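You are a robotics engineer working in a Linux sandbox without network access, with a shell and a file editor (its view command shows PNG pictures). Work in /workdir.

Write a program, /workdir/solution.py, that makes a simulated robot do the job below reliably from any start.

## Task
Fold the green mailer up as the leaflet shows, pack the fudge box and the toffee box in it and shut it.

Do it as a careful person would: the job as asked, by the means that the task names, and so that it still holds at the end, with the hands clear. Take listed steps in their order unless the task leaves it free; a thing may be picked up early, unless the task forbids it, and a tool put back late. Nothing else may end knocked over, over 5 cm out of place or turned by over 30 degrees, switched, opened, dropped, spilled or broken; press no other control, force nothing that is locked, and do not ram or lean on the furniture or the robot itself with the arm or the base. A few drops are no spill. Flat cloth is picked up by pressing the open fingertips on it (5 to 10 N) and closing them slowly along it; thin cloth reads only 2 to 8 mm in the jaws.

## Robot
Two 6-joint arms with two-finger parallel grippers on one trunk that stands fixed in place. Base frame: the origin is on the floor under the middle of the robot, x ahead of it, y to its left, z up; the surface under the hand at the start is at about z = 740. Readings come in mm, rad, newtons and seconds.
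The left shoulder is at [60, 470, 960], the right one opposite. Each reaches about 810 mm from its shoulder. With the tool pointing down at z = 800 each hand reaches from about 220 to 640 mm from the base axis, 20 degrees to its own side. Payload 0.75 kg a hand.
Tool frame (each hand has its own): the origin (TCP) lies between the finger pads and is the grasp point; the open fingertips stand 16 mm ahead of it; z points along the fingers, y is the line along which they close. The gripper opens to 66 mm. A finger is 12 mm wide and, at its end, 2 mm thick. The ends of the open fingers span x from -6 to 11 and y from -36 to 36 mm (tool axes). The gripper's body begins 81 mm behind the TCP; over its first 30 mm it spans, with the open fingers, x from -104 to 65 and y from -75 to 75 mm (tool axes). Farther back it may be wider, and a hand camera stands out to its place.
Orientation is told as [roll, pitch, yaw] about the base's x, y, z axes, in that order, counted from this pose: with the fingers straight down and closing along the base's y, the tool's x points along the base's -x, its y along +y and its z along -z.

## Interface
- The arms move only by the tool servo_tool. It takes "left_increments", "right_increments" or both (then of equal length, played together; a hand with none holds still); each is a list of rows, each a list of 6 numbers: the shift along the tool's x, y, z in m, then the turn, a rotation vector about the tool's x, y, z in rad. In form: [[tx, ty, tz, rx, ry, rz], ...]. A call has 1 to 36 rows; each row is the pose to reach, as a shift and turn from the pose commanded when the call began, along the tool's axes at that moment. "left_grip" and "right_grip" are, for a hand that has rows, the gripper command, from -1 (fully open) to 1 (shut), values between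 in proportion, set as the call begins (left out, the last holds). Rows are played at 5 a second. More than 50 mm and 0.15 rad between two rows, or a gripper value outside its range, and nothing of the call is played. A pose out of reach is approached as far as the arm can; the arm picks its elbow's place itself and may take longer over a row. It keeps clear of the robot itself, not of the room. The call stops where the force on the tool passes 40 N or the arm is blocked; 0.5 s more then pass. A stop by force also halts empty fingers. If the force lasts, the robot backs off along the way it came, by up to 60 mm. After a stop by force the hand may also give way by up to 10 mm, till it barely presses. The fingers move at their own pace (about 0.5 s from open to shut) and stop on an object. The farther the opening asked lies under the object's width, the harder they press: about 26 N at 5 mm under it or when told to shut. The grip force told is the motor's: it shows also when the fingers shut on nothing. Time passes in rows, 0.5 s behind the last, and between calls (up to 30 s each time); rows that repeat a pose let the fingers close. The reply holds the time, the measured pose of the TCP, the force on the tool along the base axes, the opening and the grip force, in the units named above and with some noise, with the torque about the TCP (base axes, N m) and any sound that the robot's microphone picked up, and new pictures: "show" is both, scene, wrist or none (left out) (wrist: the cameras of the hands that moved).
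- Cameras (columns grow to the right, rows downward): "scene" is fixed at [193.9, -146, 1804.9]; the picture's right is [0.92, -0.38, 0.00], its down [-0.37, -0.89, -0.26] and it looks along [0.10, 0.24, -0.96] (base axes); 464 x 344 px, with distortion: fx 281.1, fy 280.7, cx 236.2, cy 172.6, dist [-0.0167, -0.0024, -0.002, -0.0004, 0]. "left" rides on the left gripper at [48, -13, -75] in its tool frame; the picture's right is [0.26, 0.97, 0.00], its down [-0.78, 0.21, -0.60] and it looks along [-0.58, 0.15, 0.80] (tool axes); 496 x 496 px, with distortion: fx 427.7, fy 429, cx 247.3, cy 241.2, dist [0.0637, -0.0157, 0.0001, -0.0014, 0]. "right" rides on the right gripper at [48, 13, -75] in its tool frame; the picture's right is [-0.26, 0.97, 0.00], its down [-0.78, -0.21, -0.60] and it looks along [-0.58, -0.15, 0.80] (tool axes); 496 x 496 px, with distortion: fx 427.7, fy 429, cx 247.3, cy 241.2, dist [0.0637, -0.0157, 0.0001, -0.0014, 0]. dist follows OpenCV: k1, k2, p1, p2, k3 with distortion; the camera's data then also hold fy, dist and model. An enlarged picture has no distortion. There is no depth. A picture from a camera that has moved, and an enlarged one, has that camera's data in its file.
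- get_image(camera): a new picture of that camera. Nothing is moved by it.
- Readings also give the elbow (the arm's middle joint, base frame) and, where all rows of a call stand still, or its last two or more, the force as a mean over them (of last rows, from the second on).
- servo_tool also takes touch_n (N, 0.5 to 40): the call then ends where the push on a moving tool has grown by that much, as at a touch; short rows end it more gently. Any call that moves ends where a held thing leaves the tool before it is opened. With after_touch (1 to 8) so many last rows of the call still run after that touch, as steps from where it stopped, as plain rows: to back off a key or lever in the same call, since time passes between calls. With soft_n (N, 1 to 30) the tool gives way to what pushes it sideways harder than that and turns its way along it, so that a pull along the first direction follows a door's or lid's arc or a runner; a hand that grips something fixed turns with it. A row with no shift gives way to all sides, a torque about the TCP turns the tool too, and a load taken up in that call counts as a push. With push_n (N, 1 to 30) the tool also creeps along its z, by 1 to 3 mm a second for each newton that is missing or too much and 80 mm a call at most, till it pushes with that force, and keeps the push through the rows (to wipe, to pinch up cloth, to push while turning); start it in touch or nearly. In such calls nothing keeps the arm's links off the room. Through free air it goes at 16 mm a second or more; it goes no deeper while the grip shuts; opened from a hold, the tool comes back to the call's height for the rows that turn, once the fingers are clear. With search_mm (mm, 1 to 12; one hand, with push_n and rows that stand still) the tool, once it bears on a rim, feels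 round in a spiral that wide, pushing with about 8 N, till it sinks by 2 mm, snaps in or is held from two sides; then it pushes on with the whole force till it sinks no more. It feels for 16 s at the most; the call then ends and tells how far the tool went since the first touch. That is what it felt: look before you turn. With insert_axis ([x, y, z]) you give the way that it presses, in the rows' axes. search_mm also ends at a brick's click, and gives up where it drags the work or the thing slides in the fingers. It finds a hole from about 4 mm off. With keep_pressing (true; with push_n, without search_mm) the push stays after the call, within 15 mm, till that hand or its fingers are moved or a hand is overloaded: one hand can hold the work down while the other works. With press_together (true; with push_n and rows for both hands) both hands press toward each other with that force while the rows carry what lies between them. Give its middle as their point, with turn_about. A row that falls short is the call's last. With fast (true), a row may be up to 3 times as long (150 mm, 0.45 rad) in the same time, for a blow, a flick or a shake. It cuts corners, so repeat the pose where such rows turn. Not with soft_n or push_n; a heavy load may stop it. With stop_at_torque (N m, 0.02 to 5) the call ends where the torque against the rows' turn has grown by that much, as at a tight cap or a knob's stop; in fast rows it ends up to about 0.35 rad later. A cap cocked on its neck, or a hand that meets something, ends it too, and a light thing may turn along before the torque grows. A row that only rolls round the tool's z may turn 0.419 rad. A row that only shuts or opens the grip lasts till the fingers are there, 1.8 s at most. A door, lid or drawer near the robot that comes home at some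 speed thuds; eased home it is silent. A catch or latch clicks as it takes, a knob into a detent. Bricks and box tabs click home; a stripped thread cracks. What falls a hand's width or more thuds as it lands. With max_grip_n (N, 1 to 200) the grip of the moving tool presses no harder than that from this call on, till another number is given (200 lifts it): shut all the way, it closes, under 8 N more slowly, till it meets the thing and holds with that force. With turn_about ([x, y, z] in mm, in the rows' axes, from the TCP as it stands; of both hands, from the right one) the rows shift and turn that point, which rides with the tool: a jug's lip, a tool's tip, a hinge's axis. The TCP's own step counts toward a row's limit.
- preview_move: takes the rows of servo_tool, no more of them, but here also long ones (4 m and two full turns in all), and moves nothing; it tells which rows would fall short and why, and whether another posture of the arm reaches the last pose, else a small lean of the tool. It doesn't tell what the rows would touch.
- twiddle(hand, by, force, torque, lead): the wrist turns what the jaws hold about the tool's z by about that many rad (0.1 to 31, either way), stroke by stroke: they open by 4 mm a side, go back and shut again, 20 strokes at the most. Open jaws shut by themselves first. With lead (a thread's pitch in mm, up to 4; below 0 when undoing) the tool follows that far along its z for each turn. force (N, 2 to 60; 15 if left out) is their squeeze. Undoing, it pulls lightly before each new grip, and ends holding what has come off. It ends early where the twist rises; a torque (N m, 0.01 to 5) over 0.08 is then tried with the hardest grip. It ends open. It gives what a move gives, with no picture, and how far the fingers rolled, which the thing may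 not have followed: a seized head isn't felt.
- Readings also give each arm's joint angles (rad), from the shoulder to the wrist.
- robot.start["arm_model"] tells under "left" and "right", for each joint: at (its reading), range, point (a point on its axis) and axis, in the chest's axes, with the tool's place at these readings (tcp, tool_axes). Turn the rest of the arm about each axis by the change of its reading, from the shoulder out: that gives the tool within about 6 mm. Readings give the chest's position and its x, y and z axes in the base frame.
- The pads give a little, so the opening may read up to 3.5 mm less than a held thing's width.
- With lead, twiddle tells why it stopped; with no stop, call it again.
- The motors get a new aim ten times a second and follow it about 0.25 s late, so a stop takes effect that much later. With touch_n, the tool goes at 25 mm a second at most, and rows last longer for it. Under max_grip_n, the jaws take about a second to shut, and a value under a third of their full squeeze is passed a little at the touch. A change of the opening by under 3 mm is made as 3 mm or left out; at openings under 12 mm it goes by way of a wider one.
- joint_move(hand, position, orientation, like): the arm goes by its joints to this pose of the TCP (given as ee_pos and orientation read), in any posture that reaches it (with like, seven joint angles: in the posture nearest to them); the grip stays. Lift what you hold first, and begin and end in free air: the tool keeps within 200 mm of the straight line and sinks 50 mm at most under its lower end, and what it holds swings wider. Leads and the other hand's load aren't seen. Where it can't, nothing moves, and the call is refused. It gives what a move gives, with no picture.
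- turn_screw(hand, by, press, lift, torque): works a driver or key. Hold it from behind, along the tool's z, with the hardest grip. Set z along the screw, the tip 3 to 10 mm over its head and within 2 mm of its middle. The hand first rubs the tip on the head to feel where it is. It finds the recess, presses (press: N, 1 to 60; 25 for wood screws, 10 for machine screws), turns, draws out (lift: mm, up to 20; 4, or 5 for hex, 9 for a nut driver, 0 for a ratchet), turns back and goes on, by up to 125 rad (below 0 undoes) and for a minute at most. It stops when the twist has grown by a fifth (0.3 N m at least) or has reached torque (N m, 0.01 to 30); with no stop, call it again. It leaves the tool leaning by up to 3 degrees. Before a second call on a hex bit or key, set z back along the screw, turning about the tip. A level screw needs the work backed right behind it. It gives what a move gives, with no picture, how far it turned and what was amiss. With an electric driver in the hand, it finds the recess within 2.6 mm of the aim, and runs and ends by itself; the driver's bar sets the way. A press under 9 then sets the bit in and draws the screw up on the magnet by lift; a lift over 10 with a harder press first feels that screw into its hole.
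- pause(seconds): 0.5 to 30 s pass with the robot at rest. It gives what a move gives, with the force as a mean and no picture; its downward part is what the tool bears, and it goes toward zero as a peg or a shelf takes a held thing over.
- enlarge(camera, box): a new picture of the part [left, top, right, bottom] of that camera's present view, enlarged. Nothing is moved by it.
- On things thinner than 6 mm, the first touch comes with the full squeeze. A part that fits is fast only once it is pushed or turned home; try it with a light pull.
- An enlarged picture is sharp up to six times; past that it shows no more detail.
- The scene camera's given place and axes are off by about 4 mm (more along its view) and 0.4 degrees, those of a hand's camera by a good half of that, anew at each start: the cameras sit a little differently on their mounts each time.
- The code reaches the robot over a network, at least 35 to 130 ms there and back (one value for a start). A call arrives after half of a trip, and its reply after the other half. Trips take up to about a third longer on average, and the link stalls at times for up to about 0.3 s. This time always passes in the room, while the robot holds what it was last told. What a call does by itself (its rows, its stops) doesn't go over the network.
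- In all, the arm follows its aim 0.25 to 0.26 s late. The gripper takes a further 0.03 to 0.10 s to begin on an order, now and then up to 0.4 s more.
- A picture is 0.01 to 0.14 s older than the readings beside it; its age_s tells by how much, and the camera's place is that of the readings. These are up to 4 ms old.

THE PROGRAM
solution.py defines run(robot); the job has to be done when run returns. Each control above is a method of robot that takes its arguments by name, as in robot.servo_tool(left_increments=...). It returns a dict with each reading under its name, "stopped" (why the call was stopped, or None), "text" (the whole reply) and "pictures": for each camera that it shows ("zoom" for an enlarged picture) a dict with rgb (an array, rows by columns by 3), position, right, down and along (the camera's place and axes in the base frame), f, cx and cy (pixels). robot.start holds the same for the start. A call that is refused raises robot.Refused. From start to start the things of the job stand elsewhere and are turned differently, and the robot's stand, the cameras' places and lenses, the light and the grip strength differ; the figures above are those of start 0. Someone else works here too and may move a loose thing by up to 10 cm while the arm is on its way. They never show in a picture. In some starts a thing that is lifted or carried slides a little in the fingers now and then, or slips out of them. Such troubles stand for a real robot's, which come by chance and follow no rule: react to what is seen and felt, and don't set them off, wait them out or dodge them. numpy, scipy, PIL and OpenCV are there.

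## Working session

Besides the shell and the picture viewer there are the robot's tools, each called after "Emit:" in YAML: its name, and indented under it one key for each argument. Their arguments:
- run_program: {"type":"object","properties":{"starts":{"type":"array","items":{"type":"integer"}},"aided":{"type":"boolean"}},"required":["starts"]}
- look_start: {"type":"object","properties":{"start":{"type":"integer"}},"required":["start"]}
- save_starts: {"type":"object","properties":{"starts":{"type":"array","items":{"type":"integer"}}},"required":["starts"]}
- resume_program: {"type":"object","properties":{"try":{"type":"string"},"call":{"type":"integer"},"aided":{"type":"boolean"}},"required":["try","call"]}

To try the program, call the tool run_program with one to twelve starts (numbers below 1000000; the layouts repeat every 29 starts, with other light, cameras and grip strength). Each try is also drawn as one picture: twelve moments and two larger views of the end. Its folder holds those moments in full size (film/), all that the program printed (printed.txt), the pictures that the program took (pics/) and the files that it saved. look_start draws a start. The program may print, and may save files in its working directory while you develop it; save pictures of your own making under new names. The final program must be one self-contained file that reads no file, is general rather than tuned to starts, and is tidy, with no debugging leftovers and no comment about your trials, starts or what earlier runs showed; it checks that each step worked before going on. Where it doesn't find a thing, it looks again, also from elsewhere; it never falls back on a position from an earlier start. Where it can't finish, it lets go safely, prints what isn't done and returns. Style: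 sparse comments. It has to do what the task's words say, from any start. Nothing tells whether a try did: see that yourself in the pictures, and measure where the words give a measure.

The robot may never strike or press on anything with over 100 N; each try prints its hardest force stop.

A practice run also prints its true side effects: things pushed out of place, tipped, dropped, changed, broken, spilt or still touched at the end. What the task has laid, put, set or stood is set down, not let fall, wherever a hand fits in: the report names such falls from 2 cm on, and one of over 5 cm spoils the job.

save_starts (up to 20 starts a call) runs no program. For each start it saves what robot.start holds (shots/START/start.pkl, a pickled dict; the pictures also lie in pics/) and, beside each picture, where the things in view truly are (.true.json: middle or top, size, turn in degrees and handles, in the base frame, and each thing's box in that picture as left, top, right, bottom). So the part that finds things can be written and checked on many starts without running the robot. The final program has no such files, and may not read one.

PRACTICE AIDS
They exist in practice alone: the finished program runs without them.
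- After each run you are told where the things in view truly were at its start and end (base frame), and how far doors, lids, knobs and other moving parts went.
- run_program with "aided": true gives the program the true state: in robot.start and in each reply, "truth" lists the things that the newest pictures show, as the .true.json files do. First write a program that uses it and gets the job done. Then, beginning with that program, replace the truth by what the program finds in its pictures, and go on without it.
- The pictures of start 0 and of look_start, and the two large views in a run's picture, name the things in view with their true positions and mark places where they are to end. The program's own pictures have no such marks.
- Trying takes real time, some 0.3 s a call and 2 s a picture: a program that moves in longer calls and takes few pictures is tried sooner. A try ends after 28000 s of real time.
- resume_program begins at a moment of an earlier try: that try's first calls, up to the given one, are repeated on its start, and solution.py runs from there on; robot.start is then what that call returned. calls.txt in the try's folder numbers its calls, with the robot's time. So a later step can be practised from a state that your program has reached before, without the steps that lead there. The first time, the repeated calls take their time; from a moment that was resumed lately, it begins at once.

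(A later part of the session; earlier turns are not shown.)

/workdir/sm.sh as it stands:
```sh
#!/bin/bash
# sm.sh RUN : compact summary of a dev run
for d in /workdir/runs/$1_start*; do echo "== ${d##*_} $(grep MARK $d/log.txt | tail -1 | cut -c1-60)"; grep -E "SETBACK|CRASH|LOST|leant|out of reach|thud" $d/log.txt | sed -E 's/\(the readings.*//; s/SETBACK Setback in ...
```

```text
truly, parts that move: green mailer right back ear turns from 90 (shut) to 0 (open) degrees: 0 at the start, -15.1 to 143.1 on the way, 89.6 at the end; green mailer right outer wall turns from 90 (shut) to 0 (open) degrees: 0 at the start, 0 to 90.4 on the way, 89.6 at the end; green mailer right wall top turns from 90 (shut) to 0 (open) degrees: 0 at the start, 0 to 100.2 on the way, 90.6 at the end; green mailer right inner wall turns from 90 (shut) to 0 (open) degrees: 0 at the start, 0 to 104.8 on the way, 88.8 at the end; green mailer right lid wing turns from 90 (shut) to 0 (open) degrees: 0 at the start, 0 to 158.4 on the way, 94 at the end; green mailer back wall turns from 90 (shut) to 0 (open) degrees: -0 at the start, -0 to 115.2 on the way, 91.1 at the end; green mailer right front ear turns from 90 (shut) to 0 (open) degrees: -0 at the start, -26.4 to 147.7 on the way, 89.6 at the end; green mailer lid turns from 90 (shut) to 0 (open) degrees: 0 at the start, -54.5 to 90.9 on the way, 90.9 at the end
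done

start 17: the program ran to its end; ended at 1084 s after 581 calls; force stops 0; side effects: none; picture: runs/073_start17/film.png
truly, at the start (base frame, mm): green mailer middle [349.0, 142.0, 741.0], turned -69.0 degrees; fudge box middle [402.0, 411.0, 751.0], turned -14.0 degrees; green mailer inside top [353.0, 143.0, 743.0], turned -69.0 degrees; toffee box middle [364.0, -302.0, 750.0], turned -85.0 degrees; green mailer right front ear middle [306.0, -21.0, 741.0], turned to -0.0 degrees (shut 90.0, open 0.0); green mailer right wall top middle [415.0, -27.0, 741.0], turned to 0.0 degrees (shut 90.0, open 0.0); green mailer right outer wall middle [401.0, 8.0, 741.0], turned to 0.0 degrees (shut 90.0, open 0.0); green mailer left back ear middle [393.0, 304.0, 741.0], turned to 0.0 degrees (shut 90.0, open 0.0); green mailer right inner wall middle [429.0, -62.0, 741.0], turned to 0.0 degrees (shut 90.0, open 0.0); green mailer left wall top middle [283.0, 310.0, 741.0], turned to 0.0 degrees (shut 90.0, open 0.0); green mailer left outer wall middle [297.0, 275.0, 741.0], turned to 0.0 degrees (shut 90.0, open 0.0); green mailer left inner wall middle [269.0, 345.0, 741.0], turned to 0.0 degrees (shut 90.0, open 0.0); green mailer left lid wing middle [492.0, 330.0, 741.0], turned to 0.0 degrees (shut 90.0, open 0.0); green mailer right back ear middle [491.0, 52.0, 741.0], turned to 0.0 degrees (shut 90.0, open 0.0); green mailer front wall middle [255.0, 105.0, 741.0], turned to 0.0 degrees (shut 90.0, open 0.0); green mailer back wall middle [443.0, 179.0, 741.0], turned to -0.0 degrees (shut 90.0, open 0.0)
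truly, at the end (base frame, mm): green mailer middle [383.0, 1.0, 741.0], turned -90.0 degrees; green mailer left wall top middle [383.0, 106.0, 811.0], turned to 85.5 degrees (shut 90.0, open 0.0); green mailer right wall top middle [383.0, -104.0, 810.0], turned to 92.9 degrees (shut 90.0, open 0.0); green mailer left outer wall middle [383.0, 110.0, 776.0], turned to 89.6 degrees (shut 90.0, open 0.0); green mailer left inner wall middle [383.0, 103.0, 777.0], turned to 93.9 degrees (shut 90.0, open 0.0); green mailer left lid wing middle [383.0, 97.0, 782.0], turned to 93.4 degrees (shut 90.0, open 0.0); green mailer right outer wall middle [383.0, -107.0, 776.0], turned to 89.6 degrees (shut 90.0, open 0.0); green mailer right inner wall middle [383.0, -100.0, 776.0], turned to 86.5 degrees (shut 90.0, open 0.0); green mailer right lid wing middle [383.0, -94.0, 782.0], turned to 93.6 degrees (shut 90.0, open 0.0); green mailer lid middle [383.0, 1.0, 808.0], turned to 90.9 degrees (shut 90.0, open 0.0); green mailer tuck flap middle [319.0, 1.0, 775.0], turned to 88.7 degrees (shut 90.0, open 0.0); green mailer front wall middle [316.0, 1.0, 776.0], turned to 89.2 degrees (shut 90.0, open 0.0); green mailer back wall middle [449.0, 1.0, 776.0], turned to 91.1 degrees (shut 90.0, open 0.0)
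truly, parts that move: green mailer right front ear turns from 90 (shut) to 0 (open) degrees: -0 at the start, -21.2 to 148.3 on the way, 89.6 at the end; green mailer right wall top turns from 90 (shut) to 0 (open) degrees: 0 at the start, 0 to 99.5 on the way, 92.9 at the end; green mailer right outer wall turns from 90 (shut) to 0 (open) degrees: 0 at the start, 0 to 90.4 on the way, 89.6 at the end; green mailer left back ear turns from 90 (shut) to 0 (open) degrees: 0 at the start, -27.2 to 142.3 on the way, 89.6 at the end; green mailer right inner wall turns from 90 (shut) to 0 (open) degrees: 0 at the start, 0 to 105.7 on the way, 86.5 at the end; green mailer left wall top turns from 90 (shut) to 0 (open) degrees: 0 at the start, 0 to 102.3 on the way, 85.5 at the end; green mailer left outer wall turns from 90 (shut) to 0 (open) degrees: 0 at the start, 0 to 90.3 on the way, 89.6 at the end; green mailer left inner wall turns from 90 (shut) to 0 (open) degrees: 0 at the start, 0 to 98.7 on the way, 93.9 at the end
done

start 19: the program ran to its end; ended at 1054 s after 559 calls; force stops 0; side effects: none; picture: runs/073_start19/film.png
truly, at the start (base frame, mm): green mailer middle [261.0, 28.0, 741.0], turned -82.0 degrees; fudge box middle [276.0, 341.0, 751.0], turned -163.0 degrees; green mailer inside top [265.0, 29.0, 743.0], turned -82.0 degrees; toffee box middle [293.0, -373.0, 750.0], turned 44.0 degrees; green mailer left back ear middle [342.0, 175.0, 741.0], turned to 0.0 degrees (shut 90.0, open 0.0); green mailer right outer wall middle [280.0, -114.0, 741.0], turned to 0.0 degrees (shut 90.0, open 0.0); green mailer right wall top middle [285.0, -151.0, 741.0], turned to 0.0 degrees (shut 90.0, open 0.0); green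 mailer back wall middle [361.0, 41.0, 741.0], turned to -0.0 degrees (shut 90.0, open 0.0); green mailer left outer wall middle [242.0, 170.0, 741.0], turned to 0.0 degrees (shut 90.0, open 0.0); green mailer right inner wall middle [289.0, -188.0, 741.0], turned to 0.0 degrees (shut 90.0, open 0.0); green mailer right front ear middle [180.0, -119.0, 741.0], turned to -0.0 degrees (shut 90.0, open 0.0); green mailer left lid wing middle [444.0, 177.0, 741.0], turned to 0.0 degrees (shut 90.0, open 0.0); green mailer left wall top middle [237.0, 207.0, 741.0], turned to 0.0 degrees (shut 90.0, open 0.0); green mailer right back ear middle [377.0, -93.0, 741.0], turned to 0.0 degrees (shut 90.0, open 0.0); green mailer lid middle [459.0, 55.0, 741.0], turned to 0.0 degrees (shut 90.0, open 0.0); green mailer left inner wall middle [232.0, 244.0, 741.0], turned to 0.0 degrees (shut 90.0, open 0.0)
truly, at the end (base frame, mm): green mailer middle [387.0, 9.0, 741.0], turned -89.0 degrees; green mailer left wall top middle [384.0, 114.0, 811.0], turned to 81.5 degrees (shut 90.0, open 0.0); green mailer right wall top middle [389.0, -96.0, 811.0], turned to 87.3 degrees (shut 90.0, open 0.0); green mailer left outer wall middle [384.0, 117.0, 776.0], turned to 89.7 degrees (shut 90.0, open 0.0); green mailer left inner wall middle [384.0, 110.0, 777.0], turned to 97.8 degrees (shut 90.0, open 0.0); green mailer left lid wing middle [384.0, 104.0, 782.0], turned to 93.7 degrees (shut 90.0, open 0.0); green mailer right outer wall middle [389.0, -100.0, 776.0], turned to 89.6 degrees (shut 90.0, open 0.0); green mailer right inner wall middle [389.0, -93.0, 777.0], turned to 92.1 degrees (shut 90.0, open 0.0); green mailer right lid wing middle [389.0, -87.0, 782.0], turned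 to 93.2 degrees (shut 90.0, open 0.0); green mailer lid middle [387.0, 9.0, 808.0], turned to 90.9 degrees (shut 90.0, open 0.0); green mailer tuck flap middle [323.0, 7.0, 775.0], turned to 88.7 degrees (shut 90.0, open 0.0); green mailer front wall middle [320.0, 7.0, 776.0], turned to 89.2 degrees (shut 90.0, open 0.0); green mailer back wall middle [452.0, 10.0, 776.0], turned to 91.1 degrees (shut 90.0, open 0.0)
truly, parts that move: green mailer left back ear turns from 90 (shut) to 0 (open) degrees: 0 at the start, -28.5 to 143.8 on the way, 89.6 at the end; green mailer right outer wall turns from 90 (shut) to 0 (open) degrees: 0 at the start, 0 to 90.3 on the way, 89.6 at the end; green mailer right wall top turns from 90 (shut) to 0 (open) degrees: 0 at the start, 0 to 99.3 on the way, 87.3 at the end; green mailer back wall turns from 90 (shut) to 0 (open) degrees: -0 at the start, -0 to 114.5 on the way, 91.1 at the end; green mailer left outer wall turns from 90 (shut) to 0 (open) degrees: 0 at the start, 0 to 90.3 on the way, 89.7 at the end; green mailer right inner wall turns from 90 (shut) to 0 (open) degrees: 0 at the start, 0 to 110 on the way, 92.1 at the end; green mailer right front ear turns from 90 (shut) to 0 (open) degrees: -0 at the start, -20.5 to 147.9 on the way, 89.6 at the end; green mailer left lid wing turns from 90 (shut) to 0 (open) degrees: 0 at the start, -10.2 to 157.6 on the way, 93.7 at the end
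done

start 20: the program ran to its end; ended at 1021 s after 520 calls; force stops 0; side effects: none; picture: runs/073_start20/film.png
truly, at the start (base frame, mm): green mailer middle [276.0, 39.0, 741.0], turned -110.0 degrees; fudge box middle [372.0, 539.0, 751.0], turned -169.0 degrees; green mailer inside top [280.0, 37.0, 743.0], turned -110.0 degrees; toffee box middle [312.0, -302.0, 750.0], turned 76.0 degrees; green mailer left inner wall middle [351.0, 243.0, 741.0], turned to 0.0 degrees (shut 90.0, open 0.0); green mailer left wall top middle [338.0, 208.0, 741.0], turned to 0.0 degrees (shut 90.0, open 0.0); green mailer left outer wall middle [325.0, 173.0, 741.0], turned to 0.0 degrees (shut 90.0, open 0.0); green mailer left back ear middle [416.0, 131.0, 741.0], turned to 0.0 degrees (shut 90.0, open 0.0); green mailer left front ear middle [229.0, 200.0, 741.0], turned to -0.0 degrees (shut 90.0, open 0.0); green mailer right outer wall middle [227.0, -96.0, 741.0], turned to 0.0 degrees (shut 90.0, open 0.0); green mailer back wall middle [371.0, 4.0, 741.0], turned to -0.0 degrees (shut 90.0, open 0.0); green mailer right back ear middle [323.0, -122.0, 741.0], turned to 0.0 degrees (shut 90.0, open 0.0); green mailer right wall top middle [214.0, -131.0, 741.0], turned to 0.0 degrees (shut 90.0, open 0.0); green mailer front wall middle [181.0, 73.0, 741.0], turned to 0.0 degrees (shut 90.0, open 0.0); green mailer right inner wall middle [201.0, -166.0, 741.0], turned to 0.0 degrees (shut 90.0, open 0.0); green mailer left lid wing middle [508.0, 85.0, 741.0], turned to 0.0 degrees (shut 90.0, open 0.0)
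truly, at the end (base frame, mm): green mailer middle [399.0, -6.0, 741.0], turned -93.0 degrees; green mailer right wall top middle [393.0, -111.0, 811.0], turned to 88.7 degrees (shut 90.0, open 0.0); green mailer left wall top middle [404.0, 99.0, 811.0], turned to 84.4 degrees (shut 90.0, open 0.0); green mailer right outer wall middle [393.0, -115.0, 776.0], turned to 89.6 degrees (shut 90.0, open 0.0); green mailer right inner wall middle [393.0, -108.0, 777.0], turned to 90.7 degrees (shut 90.0, open 0.0); green mailer right lid wing middle [394.0, -102.0, 782.0], turned to 93.5 degrees (shut 90.0, open 0.0); green mailer left outer wall middle [404.0, 102.0, 776.0], turned to 89.6 degrees (shut 90.0, open 0.0); green mailer left inner wall middle [404.0, 95.0, 777.0], turned to 95.0 degrees (shut 90.0, open 0.0); green mailer left lid wing middle [403.0, 89.0, 782.0], turned to 93.0 degrees (shut 90.0, open 0.0); green mailer lid middle [399.0, -6.0, 808.0], turned to 90.9 degrees (shut 90.0, open 0.0); green mailer tuck flap middle [335.0, -3.0, 775.0], turned to 88.7 degrees (shut 90.0, open 0.0); green mailer front wall middle [332.0, -3.0, 776.0], turned to 89.3 degrees (shut 90.0, open 0.0); green mailer back wall middle [464.0, -10.0, 776.0], turned to 91.1 degrees (shut 90.0, open 0.0)
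truly, parts that move: green mailer left inner wall turns from 90 (shut) to 0 (open) degrees: 0 at the start, 0 to 104.1 on the way, 95 at the end; green mailer left wall top turns from 90 (shut) to 0 (open) degrees: 0 at the start, 0 to 104.4 on the way, 84.4 at the end; green mailer left outer wall turns from 90 (shut) to 0 (open) degrees: 0 at the start, 0 to 90 on the way, 89.6 at the end; green mailer left back ear turns from 90 (shut) to 0 (open) degrees: 0 at the start, -27.5 to 140.3 on the way, 89.6 at the end; green mailer left front ear turns from 90 (shut) to 0 (open) degrees: -0 at the start, -20.5 to 147.3 on the way, 89.6 at the end; green mailer right outer wall turns from 90 (shut) to 0 (open) degrees: 0 at the start, 0 to 89.9 on the way, 89.6 at the end; green mailer back wall turns from 90 (shut) to 0 (open) degrees: -0 at the start, -0 to 116.5 on the way, 91.1 at the end; green mailer right back ear turns from 90 (shut) to 0 (open) degrees: 0 at the start, -12.7 to 143.4 on the way, 89.6 at the end
done

start 21: the program ran to its end; ended at 1106 s after 587 calls; force stops 0; side effects: none; picture: runs/073_start21/film.png
truly, at the start (base frame, mm): green mailer middle [236.0, -61.0, 741.0], turned -95.0 degrees; fudge box middle [332.0, 302.0, 751.0], turned 173.0 degrees; green mailer inside top [240.0, -61.0, 743.0], turned -95.0 degrees; toffee box middle [275.0, -440.0, 750.0], turned -97.0 degrees; green mailer left back ear middle [348.0, 64.0, 741.0], turned to 0.0 degrees (shut 90.0, open 0.0); green mailer left outer wall middle [249.0, 82.0, 741.0], turned to 0.0 degrees (shut 90.0, open 0.0); green mailer back wall middle [336.0, -70.0, 741.0], turned to -0.0 degrees (shut 90.0, open 0.0); green mailer left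 wall top middle [253.0, 119.0, 741.0], turned to 0.0 degrees (shut 90.0, open 0.0); green mailer right back ear middle [322.0, -205.0, 741.0], turned to 0.0 degrees (shut 90.0, open 0.0); green mailer left inner wall middle [256.0, 156.0, 741.0], turned to 0.0 degrees (shut 90.0, open 0.0); green mailer right lid wing middle [425.0, -202.0, 741.0], turned to 0.0 degrees (shut 90.0, open 0.0); green mailer left lid wing middle [448.0, 43.0, 741.0], turned to 0.0 degrees (shut 90.0, open 0.0); green mailer lid middle [435.0, -80.0, 741.0], turned to 0.0 degrees (shut 90.0, open 0.0); green mailer right wall top middle [218.0, -241.0, 741.0], turned to 0.0 degrees (shut 90.0, open 0.0); green mailer right outer wall middle [222.0, -203.0, 741.0], turned to 0.0 degrees (shut 90.0, open 0.0); green mailer right inner wall middle [215.0, -278.0, 741.0], turned to 0.0 degrees (shut 90.0, open 0.0)
truly, at the end (base frame, mm): green mailer middle [386.0, 2.0, 741.0], turned -90.0 degrees; green mailer left wall top middle [385.0, 107.0, 811.0], turned to 83.7 degrees (shut 90.0, open 0.0); green mailer right wall top middle [387.0, -103.0, 810.0], turned to 92.9 degrees (shut 90.0, open 0.0); green mailer left outer wall middle [385.0, 111.0, 776.0], turned to 89.6 degrees (shut 90.0, open 0.0); green mailer left front ear middle [348.0, 107.0, 775.0], turned to 89.6 degrees (shut 90.0, open 0.0); green mailer right outer wall middle [387.0, -107.0, 776.0], turned to 89.6 degrees (shut 90.0, open 0.0); green mailer left inner wall middle [385.0, 103.0, 777.0], turned to 95.7 degrees (shut 90.0, open 0.0); green mailer left lid wing middle [385.0, 98.0, 782.0], turned to 93.2 degrees (shut 90.0, open 0.0); green mailer right inner wall middle [387.0, -99.0, 776.0], turned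 to 86.5 degrees (shut 90.0, open 0.0); green mailer right lid wing middle [387.0, -93.0, 782.0], turned to 93.4 degrees (shut 90.0, open 0.0); green mailer lid middle [386.0, 2.0, 808.0], turned to 90.9 degrees (shut 90.0, open 0.0); green mailer tuck flap middle [322.0, 2.0, 775.0], turned to 88.7 degrees (shut 90.0, open 0.0); green mailer front wall middle [319.0, 2.0, 776.0], turned to 89.2 degrees (shut 90.0, open 0.0); green mailer back wall middle [452.0, 2.0, 776.0], turned to 91.1 degrees (shut 90.0, open 0.0)
truly, parts that move: green mailer left back ear turns from 90 (shut) to 0 (open) degrees: 0 at the start, -27.4 to 141.1 on the way, 89.6 at the end; green mailer left outer wall turns from 90 (shut) to 0 (open) degrees: 0 at the start, 0 to 90 on the way, 89.6 at the end; green mailer back wall turns from 90 (shut) to 0 (open) degrees: -0 at the start, -0 to 114.5 on the way, 91.1 at the end; green mailer left wall top turns from 90 (shut) to 0 (open) degrees: 0 at the start, 0 to 102.3 on the way, 83.7 at the end; green mailer right back ear turns from 90 (shut) to 0 (open) degrees: 0 at the start, -12.6 to 146.7 on the way, 89.6 at the end; green mailer left inner wall turns from 90 (shut) to 0 (open) degrees: 0 at the start, 0 to 109.5 on the way, 95.7 at the end; green mailer right lid wing turns from 90 (shut) to 0 (open) degrees: 0 at the start, 0 to 158.9 on the way, 93.4 at the end; green mailer left lid wing turns from 90 (shut) to 0 (open) degrees: 0 at the start, -10.4 to 156.4 on the way, 93.2 at the end
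done

start 22: the program ran to its end; ended at 1072 s after 580 calls; force stops 0; side effects: none; picture: runs/073_start22/film.png
truly, at the start (base frame, mm): green mailer middle [323.0, 133.0, 741.0], turned -83.0 degrees; fudge box middle [339.0, 503.0, 751.0], turned -45.0 degrees; green mailer inside top [327.0, 133.0, 743.0], turned -83.0 degrees; toffee box middle [330.0, -224.0, 750.0], turned 22.0 degrees; green mailer left inner wall middle [296.0, 349.0, 741.0], turned to 0.0 degrees (shut 90.0, open 0.0); green mailer left wall top middle [301.0, 312.0, 741.0], turned to 0.0 degrees (shut 90.0, open 0.0); green mailer right wall top middle [345.0, -47.0, 741.0], turned to 0.0 degrees (shut 90.0, open 0.0); green mailer right outer wall middle [340.0, -9.0, 741.0], turned to 0.0 degrees (shut 90.0, open 0.0); green mailer right front ear middle [240.0, -13.0, 741.0], turned to -0.0 degrees (shut 90.0, open 0.0); green mailer right inner wall middle [350.0, -84.0, 741.0], turned to 0.0 degrees (shut 90.0, open 0.0); green mailer left back ear middle [405.0, 279.0, 741.0], turned to 0.0 degrees (shut 90.0, open 0.0); green mailer left outer wall middle [306.0, 275.0, 741.0], turned to 0.0 degrees (shut 90.0, open 0.0); green mailer right back ear middle [438.0, 11.0, 741.0], turned to 0.0 degrees (shut 90.0, open 0.0); green mailer left lid wing middle [508.0, 279.0, 741.0], turned to 0.0 degrees (shut 90.0, open 0.0); green mailer front wall middle [223.0, 120.0, 741.0], turned to 0.0 degrees (shut 90.0, open 0.0); green mailer left front ear middle [208.0, 255.0, 741.0], turned to -0.0 degrees (shut 90.0, open 0.0)
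truly, at the end (base frame, mm): green mailer middle [393.0, 8.0, 741.0], turned -90.0 degrees; green mailer left wall top middle [393.0, 114.0, 811.0], turned to 88.5 degrees (shut 90.0, open 0.0); green mailer right wall top middle [394.0, -97.0, 811.0], turned to 87.8 degrees (shut 90.0, open 0.0); green mailer left outer wall middle [393.0, 117.0, 776.0], turned to 89.6 degrees (shut 90.0, open 0.0); green mailer left inner wall middle [393.0, 110.0, 777.0], turned to 90.9 degrees (shut 90.0, open 0.0); green mailer left lid wing middle [393.0, 104.0, 782.0], turned to 93.0 degrees (shut 90.0, open 0.0); green mailer right outer wall middle [394.0, -100.0, 776.0], turned to 89.6 degrees (shut 90.0, open 0.0); green mailer right front ear middle [357.0, -97.0, 775.0], turned to 89.6 degrees (shut 90.0, open 0.0); green mailer right inner wall middle [393.0, -93.0, 777.0], turned to 91.6 degrees (shut 90.0, open 0.0); green mailer right lid wing middle [394.0, -86.0, 782.0], turned to 94.9 degrees (shut 90.0, open 0.0); green mailer lid middle [393.0, 8.0, 808.0], turned to 90.9 degrees (shut 90.0, open 0.0); green mailer front wall middle [326.0, 8.0, 776.0], turned to 89.3 degrees (shut 90.0, open 0.0); green mailer tuck flap middle [329.0, 8.0, 775.0], turned to 88.7 degrees (shut 90.0, open 0.0); green mailer back wall middle [459.0, 9.0, 776.0], turned to 91.1 degrees (shut 90.0, open 0.0)
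truly, parts that move: green mailer left inner wall turns from 90 (shut) to 0 (open) degrees: 0 at the start, 0 to 109.3 on the way, 90.9 at the end; green mailer left wall top turns from 90 (shut) to 0 (open) degrees: 0 at the start, 0 to 104.8 on the way, 88.5 at the end; green mailer right wall top turns from 90 (shut) to 0 (open) degrees: 0 at the start, 0 to 99.9 on the way, 87.8 at the end; green mailer right outer wall turns from 90 (shut) to 0 (open) degrees: 0 at the start, 0 to 90.4 on the way, 89.6 at the end; green mailer right front ear turns from 90 (shut) to 0 (open) degrees: -0 at the start, -27.9 to 147.1 on the way, 89.6 at the end; green mailer right inner wall turns from 90 (shut) to 0 (open) degrees: 0 at the start, 0 to 109.8 on the way, 91.6 at the end; green mailer left back ear turns from 90 (shut) to 0 (open) degrees: 0 at the start, -30.5 to 144 on the way, 89.6 at the end; green mailer left outer wall turns from 90 (shut) to 0 (open) degrees: 0 at the start, 0 to 90.4 on the way, 89.6 at the end
done

start 23: the program ran to its end; ended at 1111 s after 598 calls; force stops 0; side effects: none; picture: runs/073_start23/film.png
truly, at the start (base frame, mm): green mailer middle [313.0, 154.0, 741.0], turned -70.0 degrees; fudge box middle [380.0, 452.0, 751.0], turned -170.0 degrees; green mailer inside top [317.0, 155.0, 743.0], turned -70.0 degrees; toffee box middle [361.0, -265.0, 750.0], turned -134.0 degrees; green mailer left back ear middle [361.0, 315.0, 741.0], turned to 0.0 degrees (shut 90.0, open 0.0); green mailer left wall top middle [252.0, 324.0, 741.0], turned to 0.0 degrees (shut 90.0, open 0.0); green mailer left inner wall middle [239.0, 359.0, 741.0], turned to 0.0 degrees (shut 90.0, open 0.0); green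 mailer left outer wall middle [264.0, 288.0, 741.0], turned to 0.0 degrees (shut 90.0, open 0.0); green mailer right front ear middle [265.0, -7.0, 741.0], turned to -0.0 degrees (shut 90.0, open 0.0); green mailer left lid wing middle [461.0, 338.0, 741.0], turned to 0.0 degrees (shut 90.0, open 0.0); green mailer right outer wall middle [362.0, 19.0, 741.0], turned to 0.0 degrees (shut 90.0, open 0.0); green mailer right wall top middle [375.0, -16.0, 741.0], turned to 0.0 degrees (shut 90.0, open 0.0); green mailer right inner wall middle [388.0, -51.0, 741.0], turned to 0.0 degrees (shut 90.0, open 0.0); green mailer left front ear middle [173.0, 247.0, 741.0], turned to -0.0 degrees (shut 90.0, open 0.0); green mailer back wall middle [408.0, 188.0, 741.0], turned to -0.0 degrees (shut 90.0, open 0.0); green mailer front wall middle [218.0, 120.0, 741.0], turned to 0.0 degrees (shut 90.0, open 0.0)
truly, at the end (base frame, mm): green mailer middle [384.0, 7.0, 741.0], turned -89.0 degrees; green mailer left wall top middle [381.0, 112.0, 811.0], turned to 84.8 degrees (shut 90.0, open 0.0); green mailer right wall top middle [386.0, -99.0, 810.0], turned to 92.2 degrees (shut 90.0, open 0.0); green mailer left outer wall middle [381.0, 115.0, 776.0], turned to 89.6 degrees (shut 90.0, open 0.0); green mailer left front ear middle [345.0, 111.0, 775.0], turned to 89.6 degrees (shut 90.0, open 0.0); green mailer left inner wall middle [382.0, 108.0, 777.0], turned to 94.6 degrees (shut 90.0, open 0.0); green mailer left lid wing middle [382.0, 102.0, 782.0], turned to 93.2 degrees (shut 90.0, open 0.0); green mailer right outer wall middle [386.0, -102.0, 776.0], turned to 89.6 degrees (shut 90.0, open 0.0); green mailer right inner wall middle [386.0, -95.0, 776.0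], turned to 87.2 degrees (shut 90.0, open 0.0); green mailer right lid wing middle [386.0, -89.0, 782.0], turned to 92.6 degrees (shut 90.0, open 0.0); green mailer lid middle [384.0, 7.0, 808.0], turned to 90.9 degrees (shut 90.0, open 0.0); green mailer tuck flap middle [320.0, 5.0, 775.0], turned to 88.7 degrees (shut 90.0, open 0.0); green mailer front wall middle [317.0, 5.0, 776.0], turned to 89.2 degrees (shut 90.0, open 0.0); green mailer back wall middle [450.0, 8.0, 776.0], turned to 91.1 degrees (shut 90.0, open 0.0)
truly, parts that move: green mailer left back ear turns from 90 (shut) to 0 (open) degrees: 0 at the start, -30.7 to 143.8 on the way, 89.6 at the end; green mailer left wall top turns from 90 (shut) to 0 (open) degrees: 0 at the start, 0 to 105.5 on the way, 84.8 at the end; green mailer left inner wall turns from 90 (shut) to 0 (open) degrees: 0 at the start, 0 to 109.8 on the way, 94.6 at the end; green mailer left outer wall turns from 90 (shut) to 0 (open) degrees: 0 at the start, 0 to 90.4 on the way, 89.6 at the end; green mailer right front ear turns from 90 (shut) to 0 (open) degrees: -0 at the start, -26.6 to 147.7 on the way, 89.6 at the end; green mailer left lid wing turns from 90 (shut) to 0 (open) degrees: 0 at the start, -11.8 to 156.7 on the way, 93.2 at the end; green mailer right outer wall turns from 90 (shut) to 0 (open) degrees: 0 at the start, 0 to 90.4 on the way, 89.6 at the end; green mailer right wall top turns from 90 (shut) to 0 (open) degrees: 0 at the start, 0 to 99.7 on the way, 92.2 at the end
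done

start 24: the program ran to its end; ended at 1099 s after 583 calls; force stops 0; side effects: none; picture: runs/073_start24/film.png
truly, at the start (base frame, mm): green mailer middle [304.0, 16.0, 741.0], turned -70.0 degrees; fudge box middle [385.0, 412.0, 751.0], turned 73.0 degrees; green mailer inside top [308.0, 17.0, 743.0], turned -70.0 degrees; toffee box middle [358.0, -284.0, 750.0], turned -4.0 degrees; green mailer left back ear middle [352.0, 177.0, 741.0], turned to 0.0 degrees (shut 90.0, open 0.0); green mailer left outer wall middle [256.0, 151.0, 741.0], turned to 0.0 degrees (shut 90.0, open 0.0); green mailer left wall top middle [243.0, 186.0, 741.0], turned to 0.0 degrees (shut 90.0, open 0.0); green mailer right outer wall middle [352.0, -119.0, 741.0], turned to 0.0 degrees (shut 90.0, open 0.0); green mailer right wall top middle [365.0, -154.0, 741.0], turned to 0.0 degrees (shut 90.0, open 0.0); green mailer left inner wall middle [230.0, 221.0, 741.0], turned to 0.0 degrees (shut 90.0, open 0.0); green mailer back wall middle [399.0, 50.0, 741.0], turned to -0.0 degrees (shut 90.0, open 0.0); green mailer right inner wall middle [377.0, -189.0, 741.0], turned to 0.0 degrees (shut 90.0, open 0.0); green mailer right front ear middle [255.0, -145.0, 741.0], turned to -0.0 degrees (shut 90.0, open 0.0); green mailer left lid wing middle [452.0, 200.0, 741.0], turned to 0.0 degrees (shut 90.0, open 0.0); green mailer right back ear middle [443.0, -78.0, 741.0], turned to 0.0 degrees (shut 90.0, open 0.0); green mailer left front ear middle [165.0, 109.0, 741.0], turned to -0.0 degrees (shut 90.0, open 0.0)
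truly, at the end (base frame, mm): green mailer middle [399.0, -3.0, 741.0], turned -93.0 degrees; green mailer right wall top middle [394.0, -109.0, 811.0], turned to 82.9 degrees (shut 90.0, open 0.0); green mailer left wall top middle [404.0, 102.0, 811.0], turned to 80.2 degrees (shut 90.0, open 0.0); green mailer right outer wall middle [394.0, -112.0, 776.0], turned to 89.6 degrees (shut 90.0, open 0.0); green mailer right inner wall middle [395.0, -105.0, 777.0], turned to 96.4 degrees (shut 90.0, open 0.0); green mailer right lid wing middle [395.0, -100.0, 782.0], turned to 89.9 degrees (shut 90.0, open 0.0); green mailer left front ear middle [368.0, 103.0, 775.0], turned to 89.6 degrees (shut 90.0, open 0.0); green mailer left outer wall middle [405.0, 105.0, 776.0], turned to 89.7 degrees (shut 90.0, open 0.0); green mailer left inner wall middle [404.0, 98.0, 778.0], turned to 99.1 degrees (shut 90.0, open 0.0); green mailer left lid wing middle [404.0, 92.0, 782.0], turned to 92.4 degrees (shut 90.0, open 0.0); green mailer lid middle [400.0, -3.0, 808.0], turned to 90.9 degrees (shut 90.0, open 0.0); green mailer front wall middle [333.0, 0.0, 776.0], turned to 89.2 degrees (shut 90.0, open 0.0); green mailer tuck flap middle [336.0, 0.0, 775.0], turned to 88.7 degrees (shut 90.0, open 0.0); green mailer back wall middle [465.0, -7.0, 776.0], turned to 91.1 degrees (shut 90.0, open 0.0); mailer leaflet middle [797.0, 136.0, 873.0], turned -89.0 degrees
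truly, parts that move: green mailer left back ear turns from 90 (shut) to 0 (open) degrees: 0 at the start, -27.8 to 141.1 on the way, 89.6 at the end; green mailer left outer wall turns from 90 (shut) to 0 (open) degrees: 0 at the start, 0 to 89.9 on the way, 89.7 at the end; green mailer left wall top turns from 90 (shut) to 0 (open) degrees: 0 at the start, 0 to 101.4 on the way, 80.2 at the end; green mailer right outer wall turns from 90 (shut) to 0 (open) degrees: 0 at the start, 0 to 90.4 on the way, 89.6 at the end; green mailer right wall top turns from 90 (shut) to 0 (open) degrees: 0 at the start, 0 to 99.3 on the way, 82.9 at the end; green mailer left inner wall turns from 90 (shut) to 0 (open) degrees: 0 at the start, 0 to 108.9 on the way, 99.1 at the end; green mailer back wall turns from 90 (shut) to 0 (open) degrees: -0 at the start, -0 to 113.8 on the way, 91.1 at the end; green mailer right inner wall turns from 90 (shut) to 0 (open) degrees: 0 at the start, 0 to 110.3 on the way, 96.4 at the end
done

start 25: the program ran to its end; ended at 1107 s after 593 calls; force stops 0; side effects: none; picture: runs/073_start25/film.png
truly, at the start (base frame, mm): green mailer middle [313.0, 23.0, 741.0], turned -121.0 degrees; fudge box middle [347.0, 360.0, 751.0], turned 169.0 degrees; green mailer inside top [316.0, 21.0, 743.0], turned -121.0 degrees; toffee box middle [329.0, -400.0, 750.0], turned 146.0 degrees; green mailer right back ear middle [328.0, -144.0, 741.0], turned to 0.0 degrees (shut 90.0, open 0.0); green mailer right outer wall middle [238.0, -99.0, 741.0], turned to 0.0 degrees (shut 90.0, open 0.0); green mailer right lid wing middle [421.0, -187.0, 741.0], turned to 0.0 degrees (shut 90.0, open 0.0); green mailer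 right wall top middle [219.0, -131.0, 741.0], turned to 0.0 degrees (shut 90.0, open 0.0); green mailer right inner wall middle [199.0, -163.0, 741.0], turned to 0.0 degrees (shut 90.0, open 0.0); green mailer left front ear middle [298.0, 191.0, 741.0], turned to -0.0 degrees (shut 90.0, open 0.0); green mailer back wall middle [399.0, -29.0, 741.0], turned to -0.0 degrees (shut 90.0, open 0.0); green mailer left outer wall middle [388.0, 145.0, 741.0], turned to 0.0 degrees (shut 90.0, open 0.0); green mailer left wall top middle [407.0, 178.0, 741.0], turned to 0.0 degrees (shut 90.0, open 0.0); green mailer left inner wall middle [427.0, 210.0, 741.0], turned to 0.0 degrees (shut 90.0, open 0.0); green mailer lid middle [484.0, -81.0, 741.0], turned to 0.0 degrees (shut 90.0, open 0.0); green mailer front wall middle [227.0, 76.0, 741.0], turned to 0.0 degrees (shut 90.0, open 0.0)
truly, at the end (base frame, mm): green mailer middle [385.0, 4.0, 741.0], turned -89.0 degrees; green mailer left wall top middle [383.0, 109.0, 811.0], turned to 86.6 degrees (shut 90.0, open 0.0); green mailer right wall top middle [387.0, -101.0, 811.0], turned to 85.5 degrees (shut 90.0, open 0.0); green mailer left outer wall middle [383.0, 112.0, 776.0], turned to 89.6 degrees (shut 90.0, open 0.0); green mailer left inner wall middle [383.0, 105.0, 777.0], turned to 92.8 degrees (shut 90.0, open 0.0); green mailer left lid wing middle [384.0, 99.0, 782.0], turned to 93.3 degrees (shut 90.0, open 0.0); green mailer right outer wall middle [387.0, -105.0, 776.0], turned to 89.6 degrees (shut 90.0, open 0.0); green mailer right front ear middle [350.0, -102.0, 775.0], turned to 89.6 degrees (shut 90.0, open 0.0); green mailer right inner wall middle [387.0, -98.0, 777.0], turned to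 93.9 degrees (shut 90.0, open 0.0); green mailer right lid wing middle [387.0, -91.0, 782.0], turned to 94.0 degrees (shut 90.0, open 0.0); green mailer lid middle [385.0, 4.0, 808.0], turned to 90.9 degrees (shut 90.0, open 0.0); green mailer tuck flap middle [321.0, 3.0, 775.0], turned to 88.7 degrees (shut 90.0, open 0.0); green mailer front wall middle [318.0, 3.0, 776.0], turned to 89.2 degrees (shut 90.0, open 0.0); green mailer back wall middle [451.0, 5.0, 776.0], turned to 91.1 degrees (shut 90.0, open 0.0)
truly, parts that move: green mailer right back ear turns from 90 (shut) to 0 (open) degrees: 0 at the start, -11.9 to 145.2 on the way, 89.6 at the end; green mailer right outer wall turns from 90 (shut) to 0 (open) degrees: 0 at the start, 0 to 90 on the way, 89.6 at the end; green mailer right lid wing turns from 90 (shut) to 0 (open) degrees: 0 at the start, 0 to 157.7 on the way, 94 at the end; green mailer right wall top turns from 90 (shut) to 0 (open) degrees: 0 at the start, 0 to 102.3 on the way, 85.5 at the end; green mailer right inner wall turns from 90 (shut) to 0 (open) degrees: 0 at the start, 0 to 110.3 on the way, 93.9 at the end; green mailer left front ear turns from 90 (shut) to 0 (open) degrees: -0 at the start, -22 to 147.7 on the way, 89.6 at the end; green mailer back wall turns from 90 (shut) to 0 (open) degrees: -0 at the start, -0 to 114.6 on the way, 91.1 at the end; green mailer left outer wall turns from 90 (shut) to 0 (open) degrees: 0 at the start, -0.1 to 90.4 on the way, 89.6 at the end
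done

start 26: the program ran to its end; ended at 1110 s after 598 calls; force stops 0; side effects: none; picture: runs/073_start26/film.png
truly, at the start (base frame, mm): green mailer middle [271.0, 145.0, 741.0], turned -120.0 degrees; fudge box middle [277.0, 461.0, 751.0], turned 111.0 degrees; green mailer inside top [275.0, 143.0, 743.0], turned -120.0 degrees; toffee box middle [322.0, -331.0, 750.0], turned 82.0 degrees; green mailer right lid wing middle [385.0, -62.0, 741.0], turned to 0.0 degrees (shut 90.0, open 0.0); green mailer right back ear middle [291.0, -22.0, 741.0], turned to 0.0 degrees (shut 90.0, open 0.0); green mailer lid middle [445.0, 45.0, 741.0], turned to 0.0 degrees (shut 90.0, open 0.0); green mailer left inner wall middle [380.0, 334.0, 741.0], turned to 0.0 degrees (shut 90.0, open 0.0); green mailer back wall middle [359.0, 94.0, 741.0], turned to -0.0 degrees (shut 90.0, open 0.0); green mailer left wall top middle [362.0, 302.0, 741.0], turned to 0.0 degrees (shut 90.0, open 0.0); green mailer right outer wall middle [200.0, 21.0, 741.0], turned to 0.0 degrees (shut 90.0, open 0.0); green mailer right wall top middle [181.0, -12.0, 741.0], turned to 0.0 degrees (shut 90.0, open 0.0); green mailer tuck flap middle [528.0, -3.0, 741.0], turned to -0.0 degrees (shut 90.0, open 0.0); green mailer left outer wall middle [343.0, 269.0, 741.0], turned to 0.0 degrees (shut 90.0, open 0.0); green mailer right inner wall middle [163.0, -44.0, 741.0], turned to 0.0 degrees (shut 90.0, open 0.0); green mailer left back ear middle [425.0, 212.0, 741.0], turned to 0.0 degrees (shut 90.0, open 0.0)
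truly, at the end (base frame, mm): green mailer middle [377.0, 3.0, 741.0], turned -89.0 degrees; green mailer left wall top middle [375.0, 108.0, 810.0], turned to 90.8 degrees (shut 90.0, open 0.0); green mailer right wall top middle [379.0, -102.0, 811.0], turned to 89.4 degrees (shut 90.0, open 0.0); green mailer left outer wall middle [375.0, 112.0, 776.0], turned to 89.6 degrees (shut 90.0, open 0.0); green mailer left front ear middle [338.0, 108.0, 775.0], turned to 89.6 degrees (shut 90.0, open 0.0); green mailer left inner wall middle [375.0, 105.0, 776.0], turned to 88.6 degrees (shut 90.0, open 0.0); green mailer right outer wall middle [379.0, -105.0, 776.0], turned to 89.6 degrees (shut 90.0, open 0.0); green mailer left lid wing middle [375.0, 99.0, 782.0], turned to 91.9 degrees (shut 90.0, open 0.0); green mailer right inner wall middle [379.0, -98.0, 777.0], turned to 90.0 degrees (shut 90.0, open 0.0); green mailer right lid wing middle [379.0, -92.0, 782.0], turned to 94.2 degrees (shut 90.0, open 0.0); green mailer lid middle [377.0, 3.0, 808.0], turned to 90.9 degrees (shut 90.0, open 0.0); green mailer tuck flap middle [313.0, 2.0, 775.0], turned to 88.7 degrees (shut 90.0, open 0.0); green mailer front wall middle [310.0, 2.0, 776.0], turned to 89.2 degrees (shut 90.0, open 0.0); green mailer back wall middle [443.0, 5.0, 776.0], turned to 91.1 degrees (shut 90.0, open 0.0); mailer leaflet middle [739.0, 129.0, 873.0], turned -86.0 degrees
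truly, parts that move: green mailer right lid wing turns from 90 (shut) to 0 (open) degrees: 0 at the start, 0 to 158.6 on the way, 94.2 at the end; green mailer right back ear turns from 90 (shut) to 0 (open) degrees: 0 at the start, -14.7 to 145.1 on the way, 89.6 at the end; green mailer lid turns from 90 (shut) to 0 (open) degrees: 0 at the start, -51.1 to 90.9 on the way, 90.9 at the end; green mailer left inner wall turns from 90 (shut) to 0 (open) degrees: 0 at the start, 0 to 98.3 on the way, 88.6 at the end; green mailer back wall turns from 90 (shut) to 0 (open) degrees: -0 at the start, -0 to 114.8 on the way, 91.1 at the end; green mailer left wall top turns from 90 (shut) to 0 (open) degrees: 0 at the start, 0 to 100.5 on the way, 90.8 at the end; green mailer right outer wall turns from 90 (shut) to 0 (open) degrees: 0 at the start, 0 to 90.1 on the way, 89.6 at the end; green mailer right wall top turns from 90 (shut) to 0 (open) degrees: 0 at the start, 0 to 100.2 on the way, 89.4 at the end
done
```

```bash
cd /workdir && ls && cp -r src old/src_073 && ./sm.sh 073 | head -80 && wc -l src/*
```

```text
dev
dry.sh
dry2.sh
exp
lg.sh
lg2.sh
lg3.sh
mk.sh
mk2.sh
mk3.sh
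old
pics
runs
shots
sm.sh
solution.py
src
start0
vis
== start12 #560 MARK end t 1041 Fmax [13.0, 18.0]
== start13 #579 MARK end t 1096 Fmax [17.0, 17.0]
== start14 #591 MARK end t 1101 Fmax [18.0, 15.0]
== start17 #581 MARK end t 1084 Fmax [14.0, 16.0]
== start19 #559 MARK end t 1054 Fmax [17.0, 18.0]
== start20 #520 MARK end t 1021 Fmax [17.0, 17.0]
#516 LOST right 6.4
== start21 #587 MARK end t 1106 Fmax [15.0, 17.0]
== start22 #580 MARK end t 1072 Fmax [18.0, 16.0]
== start23 #598 MARK end t 1111 Fmax [19.0, 17.0]
== start24 #583 MARK end t 1099 Fmax [18.0, 19.0]
#500 packing the toffee box: the toffee box is not in the fingers
== start25 #593 MARK end t 1106 Fmax [15.0, 17.0]
== start26 #598 MARK end t 1110 Fmax [15.0, 15.0]
   73 src/a_geom.py
  200 src/b_arm.py
   53 src/c_model.py
  343 src/d_see.py
  242 src/e_hands.py
  410 src/f_fold.py
  196 src/g_pack.py
   56 src/h_run.py
 1573 total
```

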